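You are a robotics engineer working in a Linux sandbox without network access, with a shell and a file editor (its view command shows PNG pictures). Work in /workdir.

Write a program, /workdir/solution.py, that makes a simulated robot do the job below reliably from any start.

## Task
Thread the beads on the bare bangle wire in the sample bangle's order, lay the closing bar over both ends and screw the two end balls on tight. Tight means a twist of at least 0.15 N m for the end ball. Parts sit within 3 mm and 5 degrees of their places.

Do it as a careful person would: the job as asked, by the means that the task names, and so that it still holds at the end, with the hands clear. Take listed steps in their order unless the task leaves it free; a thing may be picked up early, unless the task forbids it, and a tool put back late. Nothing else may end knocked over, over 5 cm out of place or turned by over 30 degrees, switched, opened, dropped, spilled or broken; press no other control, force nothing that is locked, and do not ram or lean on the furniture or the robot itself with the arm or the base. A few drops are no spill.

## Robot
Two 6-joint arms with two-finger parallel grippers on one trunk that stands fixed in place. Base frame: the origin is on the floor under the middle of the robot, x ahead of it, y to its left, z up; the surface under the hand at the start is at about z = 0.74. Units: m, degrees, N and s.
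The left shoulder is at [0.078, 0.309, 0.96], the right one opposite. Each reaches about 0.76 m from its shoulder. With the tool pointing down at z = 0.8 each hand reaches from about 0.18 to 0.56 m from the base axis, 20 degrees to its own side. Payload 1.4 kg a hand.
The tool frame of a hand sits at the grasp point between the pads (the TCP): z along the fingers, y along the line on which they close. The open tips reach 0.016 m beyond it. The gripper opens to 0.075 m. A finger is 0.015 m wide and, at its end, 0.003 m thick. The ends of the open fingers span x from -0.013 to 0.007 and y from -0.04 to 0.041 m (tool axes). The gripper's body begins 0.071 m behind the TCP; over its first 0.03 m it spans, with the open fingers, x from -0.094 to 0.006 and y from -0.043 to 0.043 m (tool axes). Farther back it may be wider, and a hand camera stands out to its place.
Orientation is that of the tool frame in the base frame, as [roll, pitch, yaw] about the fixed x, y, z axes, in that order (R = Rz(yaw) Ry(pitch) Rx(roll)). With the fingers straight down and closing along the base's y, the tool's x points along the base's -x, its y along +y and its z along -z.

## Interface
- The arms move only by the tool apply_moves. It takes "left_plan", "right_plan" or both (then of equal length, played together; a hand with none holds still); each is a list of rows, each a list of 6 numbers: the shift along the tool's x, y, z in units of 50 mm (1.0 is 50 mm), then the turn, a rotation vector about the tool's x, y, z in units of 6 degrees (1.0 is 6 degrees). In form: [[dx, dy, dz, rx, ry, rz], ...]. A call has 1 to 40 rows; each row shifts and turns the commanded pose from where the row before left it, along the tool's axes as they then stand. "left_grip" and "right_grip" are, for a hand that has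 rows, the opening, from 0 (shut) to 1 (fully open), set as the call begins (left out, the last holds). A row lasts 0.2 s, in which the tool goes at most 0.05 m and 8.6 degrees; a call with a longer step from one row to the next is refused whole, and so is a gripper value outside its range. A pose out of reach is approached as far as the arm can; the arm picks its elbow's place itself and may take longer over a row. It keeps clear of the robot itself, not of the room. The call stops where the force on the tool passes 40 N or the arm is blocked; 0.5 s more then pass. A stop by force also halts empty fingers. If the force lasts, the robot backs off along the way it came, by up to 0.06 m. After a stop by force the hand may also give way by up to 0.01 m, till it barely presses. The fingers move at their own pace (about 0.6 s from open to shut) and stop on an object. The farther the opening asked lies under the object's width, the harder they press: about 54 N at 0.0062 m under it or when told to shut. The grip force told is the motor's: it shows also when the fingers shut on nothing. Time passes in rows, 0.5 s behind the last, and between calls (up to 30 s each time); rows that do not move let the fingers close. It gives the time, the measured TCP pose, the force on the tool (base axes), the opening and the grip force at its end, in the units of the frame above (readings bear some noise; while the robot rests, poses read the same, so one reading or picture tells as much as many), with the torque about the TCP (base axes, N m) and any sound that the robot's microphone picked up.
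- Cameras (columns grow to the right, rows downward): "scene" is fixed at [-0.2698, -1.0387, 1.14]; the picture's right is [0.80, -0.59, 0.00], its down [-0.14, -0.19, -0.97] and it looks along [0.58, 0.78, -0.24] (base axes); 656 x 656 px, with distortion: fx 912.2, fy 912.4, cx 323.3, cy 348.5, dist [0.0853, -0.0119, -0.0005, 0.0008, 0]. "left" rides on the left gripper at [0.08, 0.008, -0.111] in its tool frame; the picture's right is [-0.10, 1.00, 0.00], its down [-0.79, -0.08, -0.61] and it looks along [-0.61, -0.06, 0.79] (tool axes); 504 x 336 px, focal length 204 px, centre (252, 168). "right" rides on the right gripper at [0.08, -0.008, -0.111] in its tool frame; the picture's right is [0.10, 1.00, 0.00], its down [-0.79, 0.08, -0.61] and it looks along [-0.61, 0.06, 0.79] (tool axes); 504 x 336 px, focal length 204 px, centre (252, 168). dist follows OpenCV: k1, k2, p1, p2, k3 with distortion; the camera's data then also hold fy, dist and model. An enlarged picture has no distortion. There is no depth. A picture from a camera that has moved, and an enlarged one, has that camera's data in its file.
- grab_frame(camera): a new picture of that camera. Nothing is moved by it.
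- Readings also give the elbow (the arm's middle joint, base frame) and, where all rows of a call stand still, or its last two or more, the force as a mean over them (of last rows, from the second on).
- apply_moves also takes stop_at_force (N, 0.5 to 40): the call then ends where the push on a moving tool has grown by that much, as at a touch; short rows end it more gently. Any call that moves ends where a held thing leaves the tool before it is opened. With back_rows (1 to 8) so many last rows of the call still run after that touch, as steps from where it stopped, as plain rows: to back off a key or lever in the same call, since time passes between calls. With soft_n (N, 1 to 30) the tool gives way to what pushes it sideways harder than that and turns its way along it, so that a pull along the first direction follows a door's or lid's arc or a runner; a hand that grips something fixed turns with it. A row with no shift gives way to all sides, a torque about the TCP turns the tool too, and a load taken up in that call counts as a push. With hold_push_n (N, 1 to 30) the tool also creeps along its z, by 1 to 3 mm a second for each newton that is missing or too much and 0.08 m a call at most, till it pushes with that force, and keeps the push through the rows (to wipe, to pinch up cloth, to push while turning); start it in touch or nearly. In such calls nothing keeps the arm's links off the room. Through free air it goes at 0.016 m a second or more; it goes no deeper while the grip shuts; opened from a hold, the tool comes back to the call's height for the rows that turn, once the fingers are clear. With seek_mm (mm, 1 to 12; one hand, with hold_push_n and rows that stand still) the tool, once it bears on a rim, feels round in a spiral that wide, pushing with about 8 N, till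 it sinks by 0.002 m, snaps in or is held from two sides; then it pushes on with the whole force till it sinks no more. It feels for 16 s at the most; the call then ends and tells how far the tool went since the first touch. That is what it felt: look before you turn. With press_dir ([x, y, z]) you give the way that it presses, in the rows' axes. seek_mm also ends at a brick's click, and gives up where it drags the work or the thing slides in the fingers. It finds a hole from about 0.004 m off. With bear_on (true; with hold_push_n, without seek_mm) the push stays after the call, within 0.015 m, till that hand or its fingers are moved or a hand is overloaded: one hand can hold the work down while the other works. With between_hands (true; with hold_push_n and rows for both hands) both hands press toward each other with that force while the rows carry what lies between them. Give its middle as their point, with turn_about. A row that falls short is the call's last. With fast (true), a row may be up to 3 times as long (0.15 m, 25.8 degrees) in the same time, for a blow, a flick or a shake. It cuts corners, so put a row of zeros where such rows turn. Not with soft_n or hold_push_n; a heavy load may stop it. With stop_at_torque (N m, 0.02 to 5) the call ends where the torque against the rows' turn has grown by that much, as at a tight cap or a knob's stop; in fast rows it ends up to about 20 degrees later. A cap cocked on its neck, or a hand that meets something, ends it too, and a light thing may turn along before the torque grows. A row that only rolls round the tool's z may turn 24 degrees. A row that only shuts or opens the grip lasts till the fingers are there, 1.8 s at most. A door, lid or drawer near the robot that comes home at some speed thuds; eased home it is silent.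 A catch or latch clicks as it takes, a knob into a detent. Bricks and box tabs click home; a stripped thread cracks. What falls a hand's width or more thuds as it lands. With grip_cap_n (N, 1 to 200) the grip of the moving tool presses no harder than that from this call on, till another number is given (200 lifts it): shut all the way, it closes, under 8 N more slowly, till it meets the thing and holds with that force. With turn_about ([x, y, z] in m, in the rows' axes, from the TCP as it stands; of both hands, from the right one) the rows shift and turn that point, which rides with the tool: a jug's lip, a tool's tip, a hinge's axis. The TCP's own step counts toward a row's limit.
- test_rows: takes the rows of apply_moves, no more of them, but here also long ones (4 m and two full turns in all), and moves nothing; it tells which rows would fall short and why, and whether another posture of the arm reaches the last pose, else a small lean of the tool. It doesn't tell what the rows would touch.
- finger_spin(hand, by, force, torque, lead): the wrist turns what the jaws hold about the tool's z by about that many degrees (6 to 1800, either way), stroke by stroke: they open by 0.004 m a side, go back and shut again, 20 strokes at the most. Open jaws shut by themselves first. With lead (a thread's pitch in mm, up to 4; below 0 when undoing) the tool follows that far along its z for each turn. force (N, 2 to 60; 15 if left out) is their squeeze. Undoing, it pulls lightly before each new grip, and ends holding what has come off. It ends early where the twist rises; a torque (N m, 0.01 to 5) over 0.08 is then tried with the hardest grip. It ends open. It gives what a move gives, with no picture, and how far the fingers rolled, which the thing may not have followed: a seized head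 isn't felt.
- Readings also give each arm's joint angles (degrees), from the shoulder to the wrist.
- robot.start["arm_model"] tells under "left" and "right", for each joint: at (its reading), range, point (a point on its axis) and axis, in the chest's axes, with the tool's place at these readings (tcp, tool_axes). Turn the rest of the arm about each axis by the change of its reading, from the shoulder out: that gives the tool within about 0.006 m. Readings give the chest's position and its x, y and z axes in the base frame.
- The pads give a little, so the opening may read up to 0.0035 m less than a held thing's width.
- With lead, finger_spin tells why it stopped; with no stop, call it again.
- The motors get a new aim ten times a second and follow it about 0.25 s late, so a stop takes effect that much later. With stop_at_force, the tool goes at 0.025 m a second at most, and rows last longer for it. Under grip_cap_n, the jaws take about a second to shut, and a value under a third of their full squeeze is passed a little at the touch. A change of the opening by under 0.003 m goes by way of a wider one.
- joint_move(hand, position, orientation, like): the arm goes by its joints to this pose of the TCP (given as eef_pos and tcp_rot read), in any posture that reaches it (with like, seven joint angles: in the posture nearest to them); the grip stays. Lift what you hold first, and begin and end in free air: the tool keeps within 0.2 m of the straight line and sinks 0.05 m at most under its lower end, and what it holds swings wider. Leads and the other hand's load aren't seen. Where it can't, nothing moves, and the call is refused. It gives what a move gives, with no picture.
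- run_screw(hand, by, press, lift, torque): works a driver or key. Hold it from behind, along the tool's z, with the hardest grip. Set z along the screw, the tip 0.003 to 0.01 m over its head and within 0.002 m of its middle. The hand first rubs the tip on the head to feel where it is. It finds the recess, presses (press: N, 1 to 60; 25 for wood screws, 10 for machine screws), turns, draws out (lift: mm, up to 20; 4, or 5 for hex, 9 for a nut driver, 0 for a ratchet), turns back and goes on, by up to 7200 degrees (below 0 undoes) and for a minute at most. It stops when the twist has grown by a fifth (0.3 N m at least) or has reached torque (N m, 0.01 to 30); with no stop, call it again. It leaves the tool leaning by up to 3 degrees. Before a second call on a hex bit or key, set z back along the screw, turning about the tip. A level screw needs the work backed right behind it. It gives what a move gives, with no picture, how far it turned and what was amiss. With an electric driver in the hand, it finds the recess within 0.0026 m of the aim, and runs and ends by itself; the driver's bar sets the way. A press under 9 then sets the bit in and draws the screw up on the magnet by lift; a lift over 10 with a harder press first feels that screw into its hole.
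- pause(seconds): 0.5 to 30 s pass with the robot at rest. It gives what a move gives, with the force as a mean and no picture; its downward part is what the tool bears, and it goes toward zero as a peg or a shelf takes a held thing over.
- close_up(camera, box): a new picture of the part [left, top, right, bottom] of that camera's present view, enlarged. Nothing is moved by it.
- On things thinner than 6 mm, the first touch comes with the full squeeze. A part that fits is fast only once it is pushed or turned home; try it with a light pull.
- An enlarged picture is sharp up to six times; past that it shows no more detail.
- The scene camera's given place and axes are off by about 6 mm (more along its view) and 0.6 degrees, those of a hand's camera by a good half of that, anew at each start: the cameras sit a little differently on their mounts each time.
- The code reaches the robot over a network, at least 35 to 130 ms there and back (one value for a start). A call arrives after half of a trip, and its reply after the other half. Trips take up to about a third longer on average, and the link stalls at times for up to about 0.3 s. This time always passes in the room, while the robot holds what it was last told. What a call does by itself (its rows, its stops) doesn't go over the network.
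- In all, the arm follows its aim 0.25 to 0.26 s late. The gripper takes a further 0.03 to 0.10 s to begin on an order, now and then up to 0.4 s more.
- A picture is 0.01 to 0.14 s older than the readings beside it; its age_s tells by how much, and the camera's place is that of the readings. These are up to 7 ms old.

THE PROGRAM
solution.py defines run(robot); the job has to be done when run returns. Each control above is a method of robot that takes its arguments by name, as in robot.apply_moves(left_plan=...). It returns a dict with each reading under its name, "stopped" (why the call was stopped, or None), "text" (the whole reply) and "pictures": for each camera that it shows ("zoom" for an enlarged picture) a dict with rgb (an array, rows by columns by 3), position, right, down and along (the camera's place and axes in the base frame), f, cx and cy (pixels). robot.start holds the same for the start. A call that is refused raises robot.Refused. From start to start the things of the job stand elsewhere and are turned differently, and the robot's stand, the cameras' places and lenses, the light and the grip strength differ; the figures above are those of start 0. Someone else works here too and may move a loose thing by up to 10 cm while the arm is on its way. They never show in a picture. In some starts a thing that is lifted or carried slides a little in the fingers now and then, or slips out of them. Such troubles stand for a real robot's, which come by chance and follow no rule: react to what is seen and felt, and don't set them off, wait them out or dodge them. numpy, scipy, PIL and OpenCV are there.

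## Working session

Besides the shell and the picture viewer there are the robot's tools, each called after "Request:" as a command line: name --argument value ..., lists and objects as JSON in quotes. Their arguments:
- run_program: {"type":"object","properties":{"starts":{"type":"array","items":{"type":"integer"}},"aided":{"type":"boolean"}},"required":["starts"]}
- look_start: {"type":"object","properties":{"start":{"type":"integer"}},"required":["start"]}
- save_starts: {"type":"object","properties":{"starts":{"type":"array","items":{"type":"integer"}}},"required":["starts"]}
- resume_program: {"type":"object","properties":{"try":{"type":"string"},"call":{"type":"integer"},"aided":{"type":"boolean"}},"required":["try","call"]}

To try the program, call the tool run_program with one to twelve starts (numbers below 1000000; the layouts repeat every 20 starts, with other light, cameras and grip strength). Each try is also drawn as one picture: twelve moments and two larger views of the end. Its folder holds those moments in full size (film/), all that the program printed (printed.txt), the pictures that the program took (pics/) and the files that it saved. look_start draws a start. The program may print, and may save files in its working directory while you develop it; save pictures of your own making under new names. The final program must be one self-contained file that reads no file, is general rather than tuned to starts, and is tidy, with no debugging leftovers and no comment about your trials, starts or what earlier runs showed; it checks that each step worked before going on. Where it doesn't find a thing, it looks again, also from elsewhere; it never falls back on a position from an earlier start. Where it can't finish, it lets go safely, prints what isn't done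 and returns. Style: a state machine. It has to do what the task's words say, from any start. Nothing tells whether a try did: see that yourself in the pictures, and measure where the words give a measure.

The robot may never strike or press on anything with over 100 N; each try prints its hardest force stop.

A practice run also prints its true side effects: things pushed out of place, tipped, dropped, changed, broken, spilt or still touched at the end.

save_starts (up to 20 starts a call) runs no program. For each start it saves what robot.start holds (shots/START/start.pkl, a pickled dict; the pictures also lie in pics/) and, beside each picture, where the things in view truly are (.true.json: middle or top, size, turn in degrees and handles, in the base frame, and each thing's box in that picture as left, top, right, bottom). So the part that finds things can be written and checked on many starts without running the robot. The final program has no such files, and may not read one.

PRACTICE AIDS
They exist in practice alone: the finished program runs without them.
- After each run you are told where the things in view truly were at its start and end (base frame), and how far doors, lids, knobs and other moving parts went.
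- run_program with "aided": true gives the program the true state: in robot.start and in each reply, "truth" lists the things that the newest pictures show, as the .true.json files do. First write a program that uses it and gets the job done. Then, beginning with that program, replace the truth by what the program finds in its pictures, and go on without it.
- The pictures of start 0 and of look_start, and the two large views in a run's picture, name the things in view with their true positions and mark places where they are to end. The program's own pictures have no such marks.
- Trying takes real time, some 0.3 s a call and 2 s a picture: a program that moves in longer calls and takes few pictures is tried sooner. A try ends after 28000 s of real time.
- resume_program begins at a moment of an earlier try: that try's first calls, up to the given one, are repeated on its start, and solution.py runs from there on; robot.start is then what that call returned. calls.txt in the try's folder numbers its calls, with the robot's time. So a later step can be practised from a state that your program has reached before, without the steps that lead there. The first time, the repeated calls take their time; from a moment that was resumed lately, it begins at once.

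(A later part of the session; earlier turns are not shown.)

```bash
cd /workdir && cat src/50_arm.py src/60_survey.py src/65_plan.py
```

```text
# ---------------------------------------------------------------- moving

FULL_OPENING = 0.075
GRIP_POINT = np.array([0.0025, 0.0, 0.0125])


class Arm(Chain):
    """One arm. Its soft joints stop short of their aim, so each is aimed past its goal."""
    SLACK = np.radians([0.29, 0.45, 0.27, 0.32, 0.22, 0.2])
    LEAST_STEP = np.radians([0.06, 0.12, 0.12, 0.12, 0.12, 0.12])
    PLAY = np.radians(0.12)
    MOST_BIAS = np.radians([0.8, 1.8, 2.6, 2.2, 1.2, 1.2])
    STIFFNESS = np.array([100, 130, 130, 30, 25, 15])

    def __init__(self, robot, side, shared):
        super().__init__(robot.start, side)
        self.robot, self.shared = robot, shared
        self.sign = 1 if side == 'left' else -1
        self.aim = self.read_pose(robot.start)
        self.bias, self.doubt = np.zeros(6), 6.0
        self.picture = robot.start['pictures'][side]
        self.opening = FULL_OPENING
        self._joints = (robot.start, self.read_joints(robot.start))

    @property
    def reading(self):
        return self.shared['reading']

    @property
    def joints(self):
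        """The joint angles. The first joint has some play, within which the arm stays where it was."""
        if self._joints[0] is not self.reading:
            q = self.read_joints(self.reading)
            q[0] = np.clip(self._joints[1][0], q[0] - self.PLAY, q[0] + self.PLAY)
            self._joints = (self.reading, q)
        return self._joints[1]

    @property
    def here(self):
        return self.true(self.joints)

    @property
    def width(self):
        return self.reading[self.side + '_width']

    def send(self, aims, opening=None, step=0.03, swing=7.0, rest=0, **options):
        """Move the commanded pose along straight lines through the aims. Returns whether a torque stopped it."""
        rows, start = [], self.aim
        for end in aims:
            twist, shift = turn_vector(start[:3, :3].T @ end[:3, :3]), end[:3, 3] - start[:3, 3]
            count = int(np.ceil(max(norm(shift) / step, np.degrees(norm(twist)) / swing, 1)))
            for i in range(count):
                axes = start[:3, :3] @ turn(twist * i / count)
                rows.append((np.r_[shift @ axes / 0.05, np.degrees(twist) / 6] / count).tolist())
            start = end
        rows += [[0.0] * 6] * rest
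        if opening is not None:
            options[self.side + '_grip'], self.opening = opening / FULL_OPENING, opening
        for first in range(0, len(rows), 40):
            self.shared['reading'] = self.robot.apply_moves(**{self.side + '_plan': rows[first:first + 40]}, **options)
            stopped = self.reading['stopped']
            if stopped:
                self.aim = self.read_pose(self.reading)
                if 'torque' in stopped:
                    return True
                raise Trouble(stopped)
            if 'out of reach' in self.reading['text'] or 'leant on' in self.reading['text']:
                self.stay()
                raise Trouble(f'the {self.side} hand fell short of its aim')
        self.aim = start
        return False

    def stay(self):
        """Make the pose that the arm has got to its commanded one."""
        self.aim, self.doubt = self.read_pose(self.reading), 6.0
        position, orientation, angles = (self.reading[self.side + key] for key in ('_eef_pos', '_tcp_rot', '_joint angles'))
        self.shared['reading'] = self.robot.joint_move(hand=self.side, position=position, orientation=orientation, like=angles)

    def move(self, *goals, free=True, press=0.0, **options):
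        """Bring the true tool through the goals. In free air, what it misses the last one by corrects the bias."""
        aims, q = [], self.joints
        first = q
        for goal in goals:
            before, q = q, self.solve(goal, q)[0]
            way = np.clip((q - before) / self.LEAST_STEP, -1, 1)
            strain = -press * self.jacobian(q, GRIP_POINT)[2] / self.STIFFNESS
            aims.append(self.nominal(q + way * self.SLACK + strain - self.bias))
        stopped = self.send(aims, **options)
        self.doubt = min(self.doubt + 0.15 + (np.abs(q - first).max() / 0.15) ** 2, 6.0)
        if free and not stopped:
            miss = self.joints - q
            if np.abs(miss).max() > np.radians(8):
                self.stay()
                raise Trouble(f'the {self.side} arm is held up')
            self.doubt += 6.0 * (np.abs(miss).max() > np.radians(0.8))
            self.doubt /= 1 + self.doubt
            self.bias = np.clip(self.bias + self.doubt * miss, -self.MOST_BIAS, self.MOST_BIAS)
        return stopped

    def settle(self, goal, within, tries=5):
        """Move to a pose in free air till the tool rests that near it sideways."""
        for _ in range(tries):
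            self.move(goal, step=0.006)
            miss = place(self.here, GRIP_POINT) - place(goal, GRIP_POINT)
            if norm(miss * [1, 1, 0.6]) < within:
                return
        if norm(miss) > within + 0.004:
            raise Trouble(f'the {self.side} hand does not get to its place')

    def nudge(self, shift, **options):
        return self.move(shifted(self.here, shift), **options)

    def grip(self, opening, **options):
        return self.send([], opening, rest=1, **options)

    def look(self, box):
        picture = self.robot.close_up(camera=self.side, box=[float(b) for b in box])['pictures']['zoom']
        return HandView(picture, self, self.joints)

    def look_at(self, points, margin=0.015):
        """A picture, as much enlarged as is of use, of some points with a margin round them."""
        view, points = HandView(self.picture, self, self.joints), np.reshape(points, (-1, 3))
        size, pixels = np.array(view.rgb.shape[1::-1]), view.project(points)
        border = margin * view.focal / local(view.frame, points)[:, 2].min()
        half = size * np.clip(((np.ptp(pixels, axis=0) + 2 * border) / size).max(), 1 / 6, 1) / 2
        middle = np.clip((pixels.min(0) + pixels.max(0)) / 2, half, size - half)
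        return self.look(np.r_[middle - half, middle + half])
# ---------------------------------------------------------------- ways through the air

# Heading, pitch and place of the left hand for the look over the table; the right hand mirrors them.
SURVEY = [(0, -5, (0.30, 0.30, 1.00)), (0, 8, (0.46, 0.30, 0.98)), (0, 25, (0.53, 0.30, 0.98)),
          (-30, 22, (0.46, 0.08, 1.00)), (-25, 52, (0.42, 0.14, 1.00)), (-25, 35, (0.36, 0.14, 1.00)),
          (-45, 0, (0.31, 0.08, 1.00))]


def park_pose(arm):
    return pose(tool_rotation(arm.sign * 25, 10), [0.27, arm.sign * 0.42, 1.0])


def survey_views(arms, swing):
    """Pictures of the whole table. With a swing (degrees) about the arms' feet they are taken from elsewhere."""
    views = []
    for arm in arms:
        arm.move(park_pose(arm), opening=FULL_OPENING)
    for arm in arms:
        swung = upright(arm.sign * swing, arm.foot) @ upright(0, -arm.foot)
        for yaw, pitch, position in SURVEY:
            arm.move(swung @ pose(tool_rotation(arm.sign * yaw, pitch), np.multiply(position, [1, arm.sign, 1])), rest=1)
            views += [arm.look(box) for box in ([0, 0, 270, 180], [234, 0, 504, 180])]
        arm.table_tone = measure_table_tone([v for v in views if v.chain is arm])
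        arm.move(park_pose(arm))
    return views


def view_poses(arms, table, part, elevations):
    """Arms, with poses above all things, whose cameras see a part clear of the fingers."""
    for arm in sorted(arms, key=lambda a: norm(a.foot - part.position)):
        for swing, elevation in itertools.product((0, -30, 30, -60, 60), elevations):
            yaw = arm.bearing(part.position) + swing
            rotation = tool_rotation(yaw, 72 - elevation)
            eye, sight = rotation @ arm.mount[:3, 3], tool_rotation(yaw, 90 - elevation)[:, 2]
            goal = pose(rotation, part.position - eye + sight * (CLEAR_Z + eye[2] - part.position[2]) / sight[2])
            if table.in_sight(goal[:3, 3] + eye, part) and arm.reaches(goal):
                yield arm, goal


def front_poses(arms, bangle, pitch):
    """Arms, with poses, whose cameras see a whole bangle from before it: the less the pitch, the more from above."""
    for back, arm, swing in itertools.product((0, 0.06, 0.14), arms, (0, -15, 15, -30, 30)):
        rotation = tool_rotation(bangle.yaw + swing, pitch)
        goal = pose_with(rotation, [0.024, 0, 0.071], bangle.middle - back * level(bangle.yaw + swing))
        if arm.reaches(goal):
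            yield arm, goal


def way_to(arm, goal, table, load=None):
    """Poses that lead a hand to a goal, in one arch over whatever lies between."""
    first, last = arm.joints, arm.solve(goal, arm.zero)[0]
    spheres = np.concatenate([*hand_spheres(arm.opening), np.zeros((0, 4)) if load is None else load])
    coarse = np.array([arm.true(q) for q in np.linspace(first, last, 6)])
    lengths = [max(norm(b[:3, 3] - a[:3, 3]) / 0.027, norm(turn_vector(a[:3, :3].T @ b[:3, :3])) / 0.11)
               for a, b in zip(coarse, coarse[1:])]
    postures = np.linspace(first, last, 2 + int(sum(lengths)))
    poses = [arm.true(q) for q in postures]
    heights = np.array([p[2, 3] + table.rise(p, np.r_[spheres, arm.wrist_spheres(q)]) for p, q in zip(poses, postures)])
    heights = np.minimum(np.maximum.accumulate(heights), np.maximum.accumulate(heights[::-1])[::-1])
    return [arm.true(arm.solve(shifted(p, (z - p[2, 3]) * UP), q, spare=0.012)[0]) for p, z, q in zip(poses, heights, postures)]
# ---------------------------------------------------------------- choosing grasps

PICK_PITCHES = (-35, -20, 0, 20, 25, 30, 35, 40, 45, 50, 53)
RELEASE_PITCHES = np.arange(-35, 51)


class Grasp:
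    """How a hand holds a part, or is to: frame is the part's, in the tool's axes, with its x ahead of the hand."""

    def __init__(self, arm, part, rotation, point):
        self.arm, self.part, self.rotation, self.point = arm, part, rotation, point
        self.opening = self.frame = None
        self.saw(pose(rotation.T @ part.frame[:3, :3], point))

    def saw(self, frame):
        axis = frame[:3, 2]
        if self.part.kind != 'ball' and axis[0] + axis[2] > 0:
            axis = -axis
        across = frame[:3, 1] * np.sign(frame[1, 1]) if self.part.kind == 'bar' else np.array([1e-3, 1, 0])
        ahead = unit(np.cross(np.clip(across, -0.025, [0.025, 1, 0.025]), axis))
        between_pads = np.clip(frame[:3, 3], [-1, -0.001, -1], [1, 0.001, 1])
        self.frame = pose(np.transpose([ahead, np.cross(axis, ahead), axis]), between_pads)

    @property
    def held_at(self):
        return self.arm.here @ self.frame

    def tool_for(self, yaw, position):
        """The tool pose that holds the part upright at a position."""
        return upright(yaw, position) @ np.linalg.inv(self.frame)

    def release(self):
        """How many more grasps the part needs if it is set down as well as can be, and the pitch for that."""
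        ups = -level(RELEASE_PITCHES)[:, :2] @ self.frame[[2, 0], 2]
        ups = ups if self.part.kind == 'ball' else np.abs(ups)
        if ups.max() > 0.96:
            return 1, RELEASE_PITCHES[ups.argmax()]
        if np.abs(ups).min() < 0.14:
            return 2, RELEASE_PITCHES[np.abs(ups).argmin()]
        return 3, RELEASE_PITCHES[np.abs(ups).argmax()]

    def delivery(self, bangle, attempt=0):
        """A heading from which the hand can put the part on the wire, another for each attempt; or None.

        Round parts come best from before the other end: the span of the ends then gives the truest distance.
        The bar must be held so that the camera sees its top.
        """
        x, y, z = self.frame[:3, 2]
        if not (15 <= np.degrees(np.arctan2(-x, -z)) <= (47 if self.part.kind == 'bar' else 58) and abs(y) < 0.25):
            return None
        over = bangle.tip(bangle.end) + 0.035 * UP
        angles = np.array([90, -90]) if self.part.kind == 'bar' else bangle.end * np.array([20, 10, 30, 0, 40, -10, 50])
        for yaw in bangle.yaw + np.roll(angles, -attempt):
            if all(self.arm.reaches(self.tool_for(yaw - stroke, over)) for stroke in {0, 45 * (self.part.kind == 'ball')}):
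                return yaw
        return None


def grip_point(pitch, depth):
    """Where a part's middle sits on the pads (tool axes) when their lowest corner is so far below it."""
    sine, cosine = abs(np.sin(np.radians(pitch))), np.cos(np.radians(pitch))
    inward = min(depth / (sine + cosine), 0.0048)
    across = min((depth - inward * cosine) / max(sine, 1e-3), 0.0065) if pitch else 0.0065
    return np.array([0.007 - across if pitch > 0 else across - 0.006, 0, 0.016 - inward])


def grasp_options(arms, part):
    """Ways to take a part: what speaks against each, how many more grasps it leaves to do, and the grasp.

    The bar sets the hand's heading, so there the hand may lean sideways to reach farther.
    """
    step, leans = (180, (0, 4, 8)) if part.kind == 'bar' else (10, (0,))
    yaws = heading(part.frame[:3, 0]) + np.arange(0, 360, step)
    for arm, yaw, pitch, lean in itertools.product(arms, yaws, PICK_PITCHES, np.radians(leans)):
        swing, far = wrap(yaw - arm.bearing(part.position)), norm((part.position - arm.foot)[:2])
        if abs(swing) < 125 and far < 0.53 + 0.26 * (np.sin(np.radians(pitch)) * np.cos(np.radians(swing)) + lean):
            rotation = turn(-np.sign(swing) * lean * level(yaw)) @ tool_rotation(yaw, pitch)
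            grasp = Grasp(arm, part, rotation, grip_point(pitch, part.depth - 0.0005 - 0.01 * lean))
            tried = sum(np.exp(-norm(turn_vector(r.T @ rotation)) / 0.3) for r in part.tried)
            cost = abs(swing) / 40 + abs(pitch - 38) / 15 + 20 * (max(far - 0.5, 0) + lean) + 4 * tried
            more = grasp.release()[0]
            yield from ((cost + 10 * n, n, grasp) for n in ((0, 1) if more == 1 else (more,)))


def plan_grasp(arms, table, part, most=3):
    """The best grasp of a part after which it needs at most so many more, or None."""
    best, least, deliverable = None, np.inf, {}
    for cost, more, grasp in sorted(grasp_options(arms, part), key=lambda option: option[0]):
        if more > most or cost >= least:
            continue
        arm, goal = grasp.arm, pose_with(grasp.rotation, grasp.point, part.position)
        key = (arm, *np.round(grasp.frame[:3, 2], 2))
        if not more and key not in deliverable:
            deliverable[key] = grasp.delivery(table.bangle) is not None
        if not (more or deliverable[key]):
            continue
        cost += 3 * (not table.in_sight(place(goal, arm.mount[:3, 3]), part))
        for opening, narrow in ((0.032, 0), (0.024, 1)):
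            room = table.room(goal, opening, part)
            total = cost + narrow + (max(0.007 - room, 0) / 0.002) ** 2
            if room > -0.004 and total < least and table.admits(arm, goal, spare=0.005):
                best, least, grasp.opening = grasp, total, opening
    return best


def plan_drag(arms, table, part):
    """An arm, its pose with the lower open finger hooked over a part, and a shift that brings the part nearer."""
    for arm in sorted(arms, key=lambda a: norm(a.foot - part.position)):
        for pitch, swing, roll in itertools.product((60, 68, 76), (0, -10, 10, -25, 25, -40, 40), (90, -90)):
            yaw = arm.bearing(part.position) + swing
            finger = np.array([0, -np.sign(roll) * (FULL_OPENING / 2 + 0.003), 0.008])
            goal = pose_with(tool_rotation(yaw, pitch, roll), finger, part.position + part.depth * UP + 0.005 * level(yaw))
            shift = -0.04 * level(yaw)
            if (all(table.room(shifted(goal, t * shift), FULL_OPENING, part) > -0.004 for t in (0, 0.5, 1))
                    and all(table.admits(arm, shifted(goal, by), spare=0.005) for by in (0.01 * UP, shift))):
                return arm, goal, shift
    raise Trouble(f'the {part} is out of reach')


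class Swing:
    """The widest clockwise swing of a hand round a ball on the wire.

    The hand's errors change along the swing, so the ball's place is kept for each heading.
    """
    PITCH = 35
    POINT = np.array([0.002, 0, 0.0105])

    def __init__(self, arms, ball):
        self.curve = np.array([ball])
        swings = [(arm, [yaw for yaw in arm.bearing(ball) + np.arange(72, -73, -8)
                         if arm.reaches(self.tool_at(yaw, 0.005), spare=0.015)]) for arm in arms]
        self.arm, yaws = max(swings, key=lambda swing: len(swing[1]) - norm(swing[0].foot - ball))
        if len(yaws) < 5:
            raise Trouble('no hand can swing round the end ball')
        self.first, self.last = yaws[0], yaws[-1]

    def ball_at(self, yaw):
        return np.polyval(self.curve, yaw)

    def saw(self, yaw, ball):
        self.curve[-1] += ball - self.ball_at(yaw)

    def tool_at(self, yaw, above=0.0, point=POINT):
        return pose_with(tool_rotation(yaw, self.PITCH), point, self.ball_at(yaw) + above * UP)


def plan_set_down(arms, table, grasp, regrasp):
    """A tool pose that lays the held part on the table; for a regrasp, so that the next grasp is a better one."""
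    more, pitch = grasp.release()
    fallback = None
    for spot in table.free_spots(0.06 if grasp.part.kind == 'bar' else 0.035)[:12]:
        for swing in sorted(range(-120, 121, 15), key=abs):
            rotation = tool_rotation(grasp.arm.bearing(spot) + swing, pitch)
            laid = Part(grasp.part.kind, pose(rotation @ grasp.frame[:3, :3], spot))
            laid.frame[2, 3] += laid.depth
            goal = pose_with(rotation, grasp.frame[:3, 3], laid.position)
            if table.room(goal, 0.032, laid) > 0 and all(table.admits(grasp.arm, shifted(goal, z * UP)) for z in (0, 0.02)):
                if not regrasp or plan_grasp(arms, table, laid, more - 1):
                    return goal
                fallback = goal if fallback is None else fallback
    if fallback is None:
        raise Trouble(f'there is no place to set the {grasp.part} down')
    return fallback
```

```bash
cd /workdir && cat src/80_job.py
```

```text
# ---------------------------------------------------------------- the job

CARRY_GRIP_N = 25
TURNING_GRIP_N = 30
FULL_GRIP_N = 200
RELEASE_OPENING = 0.028
SWING_OPENING = 0.034
SEAT_TWIST_NM = 0.1
TIGHTENING_TWIST_NM = 0.2
PROOF_TWIST_NM = 0.17
MOST_TURNS = 12
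SURVEY_SWINGS = (0, 25, -12, 50)
TROUBLES_A_STEP = 14


class Job:
    """The state machine. Each state is a method that does one step, checks it and returns the next state."""

    def __init__(self, robot):
        shared = {'reading': robot.start}
        self.robot, self.table = robot, Table()
        self.arms = [Arm(robot, side, shared) for side in ('left', 'right')]
        self.part = self.grasp = self.yaw = self.swing = self.failed = None
        self.holding = self.calibrated = False
        self.troubles = self.surveys = self.turned = 0

    @property
    def bangle(self):
        return self.table.bangle

    def run(self, state):
        while state:
            try:
                state = state()
            except (Trouble, self.robot.Refused) as trouble:
                print(f'{state.__name__}: {trouble}')
                self.failed, self.troubles = state.__name__, self.troubles + 1
                state = self.recover if self.troubles <= TROUBLES_A_STEP else self.give_up

    # ---- helpers

    def travel(self, arm, goal, opening=None):
        """Take a hand through free air to a goal, with the other one out of its way."""
        if arm is not self.arm:
            self.travel(self.arm, park_pose(self.arm))
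            self.arm = arm
        load = None
        if self.holding:
            ends = BAR_HOLES if self.part.kind == 'bar' else np.zeros((1, 3))
            load = np.c_[place(self.grasp.frame, ends), np.full(len(ends), 0.01)]
        way = way_to(arm, goal, self.table, load)
        legs = [way[:1], way[1:]] if way[0][2, 3] - arm.here[2, 3] > 0.015 else [way]
        legs = legs + [[goal]] if way[-1][2, 3] - goal[2, 3] > 0.015 else legs[:-1] + [legs[-1] + [goal]]
        for leg in legs:
            arm.move(*leg, opening=opening, rest=1)

    def let_go(self):
        self.arm.grip(RELEASE_OPENING)
        self.holding = False
        self.arm.nudge(0.03 * UP, step=0.01)

    def lay_down(self, regrasp):
        arm, goal = self.arm, plan_set_down(self.arms, self.table, self.grasp, regrasp)
        self.travel(arm, shifted(goal, 0.03 * UP))
        arm.settle(shifted(goal, 0.009 * UP), 0.003)
        arm.move(shifted(goal, -0.002 * UP), step=0.003, rest=1, free=False)
        self.part.frame, self.part.tried = self.grasp.held_at, []
        note('set', (arm.here - goal)[:3, 3] * 1e3)
        self.table.parts.append(self.part)
        self.let_go()

    def see_held(self, view, reach):
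        """Find the part between the fingers, where it may have slid or tipped. A ball may also be the wrong way up."""
        expected, shape = self.grasp.held_at, self.part.shape
        if self.part.kind == 'bar':
            size, pixel, tips, leeway = 0.056, 0.0002, (0, -4, 4, -8, 8), dict(depth=0.002, tilt=3, spin=5)
        elif self.part.is_bead:
            size, pixel, tips, leeway = 0.0135, 0.00012, range(-36, 37, 9), dict(depth=3e-5, tilt=3)
        else:
            size, pixel, tips, leeway = 0.0135, 0.00012, (0, -12, 12, -24, 24, 180), dict(depth=3e-5)
        edges = Edges(view, expected[:3, 3], size + reach, pixel)
        fits = {tip: edges.find(shape, [expected @ upright(0, np.zeros(3), tip)], reach, **leeway) for tip in tips}
        fit = fits[max(tips, key=lambda tip: fits[tip].support + 0.14 * (tip == 0))]
        note('held', fit.support, local(self.arm.here, fit.position) * 1e3, np.degrees(turn_vector(expected[:3, :3].T @ fit.frame[:3, :3])), self.arm.width)
        if fit.support < 0.35 or self.arm.width < 0.008:
            raise Trouble(f'the {self.part} is not in the fingers as it was')
        self.grasp.saw(np.linalg.inv(self.arm.here) @ fit.frame)

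    def bangle_views(self, turns):
        """Pictures from before the bangle, each after the bangle has been found in it anew."""
        arms = sorted(self.arms, key=lambda a: a is not self.arm)[:2 - self.holding]
        for arm, goal in itertools.islice(front_poses(arms, self.bangle, 30), 2):
            self.travel(arm, goal, None if self.holding else FULL_OPENING)
            view = arm.look_at(self.bangle.corners)
            if self.bangle.find(view, turns):
                yield view

    def is_on(self, view):
        """Whether a picture of the bangle shows the next part in its place."""
        wanted = self.bangle.part_at(self.bangle.count)
        size, pixel, reach = {'bar': (0.06, 0.0003, 0.003), 'ball': (0.02, 0.0002, 0.006)}.get(wanted.kind, (0.0175, 0.0002, 0.003))
        fit = Edges(view, wanted.position, size, pixel).find(wanted.shape, [wanted.frame], reach, depth=1e-4, tilt=3)
        note('check', wanted, fit.support, (fit.position - wanted.position) * 1e3, Part(wanted.kind, fit.frame).kind_in(view))
        return fit.support > 0.4 and (not wanted.is_bead or Part(wanted.kind, fit.frame).kind_in(view) == wanted.kind)

    def over_wire(self, height, ahead, turned=0.0):
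        """The tool pose with the underside of the held part so high over the wire's end."""
        shift = (self.part.height / 2 + height) * UP + ahead * level(self.yaw)
        return self.grasp.tool_for(self.yaw + turned, self.bangle.tip(self.bangle.end) + shift)

    def sunk(self):
        """How far the held part has gone down over the wire's end."""
        note('  sunk', local(upright(self.yaw, self.bangle.tip(self.bangle.end) + self.part.height / 2 * UP), self.grasp.held_at[:3, 3]) * 1e3)
        return self.bangle.middle[2] + self.part.height / 2 - self.grasp.held_at[2, 3]

    def swing_to(self, yaw, above=0.004):
        """Swing the open hand round the ball to a heading, and find the ball from there."""
        arm, swing = self.arm, self.swing
        now = heading(-arm.here[:3, 0])
        eased = (1 - np.cos(np.linspace(0, np.pi, 3 + int(abs(yaw - now) / 14))[1:])) / 2
        arm.move(*[swing.tool_at(now + t * (yaw - now), above) for t in eased], swing=24, rest=1, fast=True)
        ball = swing.ball_at(yaw)
        fit = Edges(arm.look_at(ball), ball, 0.022, 0.00012).find(BALL, [upright(0, ball)], 0.008, depth=0.004, tilt=2)
        note('  ball', fit.support, fit.position * 1e3, (fit.position - ball) * 1e3, local(arm.here, fit.position) * 1e3)
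        if fit.support < 0.4:
            raise Trouble('the end ball is not on the wire')
        swing.saw(yaw, fit.position)

    def stroke(self, span, pace, squeeze, twist):
        """Grip the ball and turn it by a span, at a pace (degrees a row). Returns whether it met that twist."""
        arm, swing = self.arm, self.swing
        first = min(swing.first, (swing.first + swing.last + span) / 2)
        self.swing_to(first)
        arm.settle(swing.tool_at(first), 0.0015)
        point = local(arm.here, swing.ball_at(first)) * [1, 0, 1]
        arm.grip(0.0, grip_cap_n=squeeze)
        if arm.width < 0.012:
            raise Trouble('the fingers missed the end ball')
        yaws = np.arange(first - pace, max(first - span, swing.last) - 0.1, -pace)
        stopped = arm.move(*[swing.tool_at(yaw, point=point) for yaw in yaws], swing=8.5, free=False, stop_at_torque=twist)
        held = arm.width > 0.012
        self.turned += first - heading(-arm.here[:3, 0])
        r = arm.reading; F, M = np.array(r[arm.side + '_force']), np.array(r[arm.side + '_moment']); ball = swing.ball_at(heading(-arm.here[:3, 0]))
        note('stroke', twist, round(first - heading(-arm.here[:3, 0]), 1), round(self.turned), (place(arm.here, point) - ball) * 1e3, F, (M + np.cross(arm.here[:3, 3] - ball, F))[2], arm.width)
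        arm.grip(SWING_OPENING)
        if not held:
            raise Trouble('the fingers came off the end ball')
        return stopped

    # ---- states

    def survey(self):
        """Look over the whole table, each time from elsewhere. The first pictures also tell how the arms' readings are off."""
        swing = SURVEY_SWINGS[self.surveys % len(SURVEY_SWINGS)]
        self.surveys += 1
        if self.bangle:
            self.travel(self.arm, park_pose(self.arm))
        views = survey_views(self.arms, swing)
        sightings = [seen for view in views for seen in sight_round_parts(view)]
        if not self.calibrated:
            calibrate(views, sightings, FULL_OPENING)
            self.calibrated = True
        top = TopView(views, FULL_OPENING)
        if not (swing and self.bangle):
            self.table.find_fixtures(top)
            self.table.parts = []
        self.table.find_parts(top, sightings)
        return self.find_wire

    def find_wire(self):
        """Find the bangle that is being made, and go on from what is on it and in the hand."""
        view = next(self.bangle_views(range(-60, 61, 4)), None)
        if view is None:
            raise Trouble('the wire is not in sight')
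        if not self.table.sample.count:
            return self.read_sample
        if self.holding:
            return self.lift
        if self.is_on(view):
            return self.measure_swing if self.bangle.next.kind == 'ball' else self.advance
        return self.choose

    def read_sample(self):
        """Read the order of the beads off the sample."""
        sample_bangle = Bangle(self.table.sample.frame)
        sample_bangle.count = len(sample_bangle.places)
        for arm, goal in itertools.islice(front_poses(self.arms, sample_bangle, 48), 4):
            self.travel(arm, goal)
            view = arm.look_at(sample_bangle.corners, 0.02)
            found = sample_bangle.find(view, range(-15, 16, 5))
            kinds = [sample_bangle.part_at(i).kind_in(view) for i in range(2 * len(BEAD_PLACES))]
            note('sample', kinds)
            if found and all(kinds):
                for bead, kind in zip(self.bangle.places, kinds):
                    bead.kind = 'yellow' if kind == 'ball' else kind
                self.table.sample = sample_bangle
                return self.choose
        raise Trouble('the sample cannot be read')

    def choose(self):
        """Choose the part that goes on next: for each end, the one that lies most to its side."""
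        fitting = [part for part in self.table.parts if part.kind == self.bangle.next.kind]
        if not fitting:
            raise Trouble(f'no {self.bangle.next} is in sight')
        if self.part not in fitting or self.troubles % 4 == 3:
            self.part = max(fitting, key=lambda part: self.bangle.end * part.position[1] - (part is self.part))
        return self.inspect_bar if self.part.kind == 'bar' else self.inspect

    def inspect(self):
        """Look closely at a round part: is it still there, and how does it lie?"""
        part, found = self.part, []
        for elevations in ((58, 70, 50, 40, 33), (80, 70, 45, 36)):
            for arm, goal in itertools.islice(view_poses(self.arms, self.table, part, elevations), 1):
                self.travel(arm, goal, FULL_OPENING)
                view = arm.look_at(part.position, 0.04)
                found += [(view, point) for kind, point in self.table.update(view, part.position, 0.03)
                          if kind == part.kind and norm(point - part.position) < 0.012][:1]
            if part.is_bead or not found:
                break
        support = part.fit_lie(found) if found else 0
        note('inspect', part, support, part.position * 1e3, part.frame[:3, 2])
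        self.table.parts = [other for other in self.table.parts if other is not part] + [part] * (support > 0.4)
        if support > 0.4:
            return self.plan
        self.table.update(self.arm.look_at(part.position, 0.12), part.position, 0)
        raise Trouble(f'the {part} is not where it was')

    def inspect_bar(self):
        bar = self.part
        for arm, goal in itertools.islice(view_poses(self.arms, self.table, bar, (58, 70, 45)), 3):
            self.travel(arm, goal, FULL_OPENING)
            view = arm.look_at(bar.position, 0.06)
            sight = bar.position - view.eye
            guesses = [upright(heading(bar.frame[:3, 0]) + angle, meet_level(view.eye, sight, z))
                       for angle in range(-8, 9, 2) for z in np.arange(TABLE_Z, BAR_REST_Z + 0.006, 0.005)]
            fit = Edges(view, bar.position, 0.07, 0.0003).find(BAR, guesses, 0.012, keep=2, spin=5)
            note('bar', fit.support, fit.position * 1e3, heading(fit.frame[:3, 0]))
            if fit.support > 0.45:
                bar.frame = upright(heading(fit.frame[:3, 0]), fit.position)
                return self.plan
        self.table.parts.remove(bar)
        raise Trouble('the closing bar is not where it was')

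    def plan(self):
        self.grasp = plan_grasp(self.arms, self.table, self.part)
        return self.pick if self.grasp else self.drag

    def drag(self):
        """Draw a part that cannot be grasped nearer, with a fingertip on its top."""
        part = self.part
        arm, goal, shift = plan_drag(self.arms, self.table, part)
        note('drag', arm.side, Rotation.from_matrix(goal[:3, :3]).as_euler('ZYZ', degrees=True))
        self.travel(arm, shifted(goal, 0.035 * UP + shift / 2), FULL_OPENING)
        arm.settle(shifted(goal, 0.012 * UP), 0.002)
        arm.grip(FULL_OPENING)
        fit = Edges(arm.look_at(part.position), part.position, 0.024).find(part.shape, [part.frame], 0.01, tilt=3)
        note('  fit', fit.support, (fit.position - part.position) * 1e3)
        if fit.support < 0.4:
            raise Trouble(f'the {part} is not where it was')
        goal = shifted(goal, fit.position - part.position)
        arm.settle(shifted(goal, 0.004 * UP), 0.001)
        arm.move(shifted(goal, -0.001 * UP), step=0.003, rest=1, free=False, press=1)
        arm.look_at(part.position); note('  on', (arm.here - goal)[:3, 3] * 1e3)
        arm.move(*[shifted(goal, t * shift - 0.001 * UP) for t in np.linspace(0.1, 1, 10)], rest=1, free=False, press=1)
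        arm.look_at(part.position + shift, 0.04); note('  off', (arm.here - shifted(goal, shift))[:3, 3] * 1e3)
        arm.nudge(0.02 * UP, step=0.005)
        part.frame = shifted(part.frame, shift)
        return self.choose

    def pick(self):
        """Go down on the part, led by the hand's camera, and shut the fingers."""
        arm, part, grasp = self.grasp.arm, self.part, self.grasp
        part.tried.append(grasp.rotation)
        note('pick', arm.side, Rotation.from_matrix(grasp.rotation).as_euler('ZYZ', degrees=True), grasp.point * 1e3, grasp.opening)
        size, pixel, spin = (0.056, 0.0002, 3) if part.kind == 'bar' else (0.0135, 0.0001, 0.01)
        self.travel(arm, pose_with(grasp.rotation, grasp.point, part.position + 0.03 * UP), grasp.opening)
        for reach, height in ((0.008, 0.012), (0.004, 0.0), (0.004, None)):
            view = arm.look_at(place(part.frame, part.shape.points), 0.01)
            fit = Edges(view, part.position, size + reach, pixel).find(part.shape, [part.frame], reach, tilt=3, spin=spin)
            note('  fit', fit.support, (fit.position - part.position) * 1e3, local(arm.here, fit.position) * 1e3, np.degrees(turn_vector(fit.frame[:3, :3] @ part.frame[:3, :3].T)))
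            if fit.support > 0.4:
                part.frame = fit.frame if part.kind == 'bar' else pose(part.frame[:3, :3], fit.position)
            elif reach > 0.005:
                raise Trouble(f'the {part} is not where it was')
            if height is not None:
                arm.settle(pose_with(grasp.rotation, grasp.point, part.position + height * UP), 0.003 if height else 0.001)
        if part.depth < 0.005:
            arm.move(pose_with(grasp.rotation, grasp.point, part.position - 0.001 * UP), free=False, press=1.5)
        arm.grip(0.0, grip_cap_n=CARRY_GRIP_N)
        grasp.saw(np.linalg.inv(arm.here) @ part.frame)
        if arm.width < 0.008:
            raise Trouble(f'the fingers missed the {part}')
        self.holding = True
        self.table.parts.remove(part)
        return self.lift

    def lift(self):
        self.travel(self.arm, self.arm.true(self.arm.solve(shifted(self.arm.here, 0.035 * UP), self.arm.joints, 0.012)[0]))
        self.see_held(self.arm.look_at(place(self.grasp.held_at, self.part.shape.points), 0.01), 0.005)
        self.yaw = self.grasp.delivery(self.bangle, self.troubles)
        return self.set_down if self.yaw is None else self.line_up

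    def set_down(self):
        """Lay the part on a free spot, turned so that it can be taken better."""
        self.lay_down(regrasp=True)
        return self.survey if self.failed == 'find_wire' else self.choose

    def line_up(self):
        """Bring the part over the wire, and find both by the hand's camera."""
        arm, grasp, bangle = self.arm, self.grasp, self.bangle
        is_bar = self.part.kind == 'bar'
        over = self.part.height / 2 * UP - 0.018 * is_bar * level(bangle.yaw)
        self.travel(arm, grasp.tool_for(self.yaw, bangle.tip(bangle.end) + over + 0.018 * UP))
        for reach, gap in ((0.009, 0.008), (0.005, None)):
            body = place(grasp.held_at, self.part.shape.points)
            if self.part.is_bead:
                view = arm.look_at([bangle.tip(1), bangle.tip(-1), *body], reach + 0.008)
                found = bangle.find_end(view, reach, [body])
            else:
                view = arm.look_at([bangle.tip(1) - 0.04 * UP, bangle.tip(-1) - 0.04 * UP, *body], reach + 0.008)
                found = bangle.find(view, range(-4, 5, 4))
            if not found:
                raise Trouble('the wire is not where it was')
            self.see_held(arm.look_at(body, 0.01) if self.part.kind == 'ball' else view, 0.004)
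            self.yaw += is_bar * wrap(bangle.yaw + 90 - self.yaw, 180)
            if gap:
                arm.settle(grasp.tool_for(self.yaw, bangle.tip(bangle.end) + over + gap * UP), 0.002)
        return self.start_ball if self.part.kind == 'ball' else self.thread

    def thread(self):
        """Lower a bead or the bar on the wire. If it lands on the tip, slide it along the line of sight till it sinks."""
        arm = self.arm
        for first in (-0.0011, -0.0032, 0.001) if self.part.is_bead else (0.0024, 0.0048, 0.0):
            arm.settle(self.over_wire(0.002, first), 0.0008)
            for ahead in first + np.array([0, 0.0015, 0.003]):
                arm.move(self.over_wire(-0.008, ahead), step=0.003, rest=1, free=False)
                if 0.003 < self.sunk() < 0.0075:
                    arm.move(self.over_wire(-0.012, ahead), step=0.003, rest=1, free=False)
                if self.sunk() > 0.0065:
                    self.let_go()
                    return self.check
            arm.move(self.over_wire(0.003, ahead), step=0.004, free=False)
        raise Trouble(f'the {self.part} does not go on the wire')

    def start_ball(self):
        """Press the ball lightly on the thread and turn it in. It has caught if it withstands a light pull."""
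        arm, ahead = self.arm, (-0.0005, -0.002, 0.001)[self.troubles % 3]
        arm.settle(self.over_wire(0.002, ahead), 0.0006)
        arm.move(self.over_wire(-0.0015, ahead), step=0.002, rest=1, free=False, press=1.0)
        self.sunk()
        arm.move(*[self.over_wire(-0.0015, ahead, -angle) for angle in range(5, 46, 5)], rest=1, free=False, press=2.0)
        self.sunk()
        arm.move(self.over_wire(0.0055, ahead, -45), step=0.003, rest=1, free=False)
        if self.sunk() < -0.003:
            raise Trouble('the end ball has not caught the thread')
        self.let_go()
        return self.measure_swing

    def measure_swing(self):
        """Find the ball from the end, the middle and the start of the hand's swing round it."""
        swing = self.swing = Swing(self.arms, self.bangle.tip(self.bangle.end) + 0.006 * UP)
        note('strokes', swing.arm.side, swing.first, swing.last)
        self.travel(swing.arm, swing.tool_at(swing.last, 0.014), SWING_OPENING)
        yaws, seen = np.linspace(swing.last, swing.first, 3), []
        for yaw, above in zip(yaws, (0.01, 0.004, 0.004)):
            self.swing_to(yaw, above)
            seen.append(swing.ball_at(yaw))
        swing.curve, self.turned = np.polyfit(yaws, seen, 2), 0
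        return self.run_down

    def run_down(self):
        """Turn the ball down its thread in long strokes, till it meets its seat."""
        if self.turned > 360 * MOST_TURNS:
            raise Trouble('the end ball does not come to its seat')
        return self.tighten if self.stroke(180, 8, TURNING_GRIP_N, SEAT_TWIST_NM) else self.run_down

    def tighten(self):
        """Turn the ball tight, slowly. It is tight if it then withstands the proof twist under a new grip."""
        self.stroke(15, 1.5, FULL_GRIP_N, TIGHTENING_TWIST_NM)
        if not self.stroke(12, 1.5, FULL_GRIP_N, PROOF_TWIST_NM):
            return self.run_down
        self.arm.nudge(0.03 * UP, step=0.01)
        return self.check

    def check(self):
        """See whether the part has come to rest in its place."""
        if not any(self.is_on(view) for view in self.bangle_views(range(-12, 13, 4))):
            raise Trouble(f'the {self.bangle.next} is not on the bangle')
        return self.advance

    def advance(self):
        self.bangle.count += 1
        self.troubles, self.surveys, self.failed = 0, 0, None
        return self.choose if self.bangle.count < len(self.bangle.places) else self.finish

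    def recover(self):
        """Back off, and look again at whatever the failed step has left in doubt."""
        if self.holding and self.arm.width > 0.008:
            self.arm.nudge(0.015 * UP, step=0.005, free=False)
            if self.failed == 'find_wire' or self.troubles % 4 == 0:
                return self.set_down
            return self.find_wire if self.failed == 'line_up' else self.lift
        if self.holding:
            self.part.frame = upright(heading(self.grasp.held_at[:3, 0]), [*self.grasp.held_at[:2, 3], TABLE_Z + RADIUS])
            self.table.parts.append(self.part)
        self.let_go()
        if not self.bangle or self.failed in ('survey', 'find_wire', 'read_sample', 'choose', 'check'):
            return self.survey
        return self.choose if self.failed in ('inspect', 'inspect_bar', 'drag', 'pick', 'lift', 'set_down') else self.find_wire

    def give_up(self):
        """Put down what is in the hand, take the hands away and tell what is left to do."""
        try:
            if self.holding:
                self.lay_down(regrasp=False)
            else:
                self.let_go()
            if self.bangle:
                self.travel(self.arm, park_pose(self.arm))
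        except (Trouble, self.robot.Refused) as trouble:
            print(f'The hand is not clear: {trouble}')
        if self.bangle and self.table.sample.count:
            print('Not done:', ', '.join(str(part) for part in self.bangle.places[self.bangle.count:]))
        else:
            print('Not done: the beads, the closing bar and the end balls')

    def finish(self):
        """Compare the bangle with the sample once more, and take the hands away."""
        arms = sorted(self.arms, key=lambda a: a is not self.arm)
        doubtful = set(range(2 * len(BEAD_PLACES)))
        for arm, goal in itertools.islice(front_poses(arms, self.bangle, 48), 2):
            if doubtful:
                self.travel(arm, goal, FULL_OPENING)
                view = arm.look_at(self.bangle.corners)
                self.bangle.find(view, range(-12, 13, 4))
                doubtful = {i for i in doubtful if self.bangle.part_at(i).kind_in(view) != self.bangle.places[i].kind}
        self.travel(self.arm, park_pose(self.arm))
        print(f'All parts are on, but {len(doubtful)} beads do not look like the sample' if doubtful else
              'Done: the beads match the sample, the bar is on and both end balls are tight')


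def run(robot):
    job = Job(robot)
    job.run(job.survey)
```

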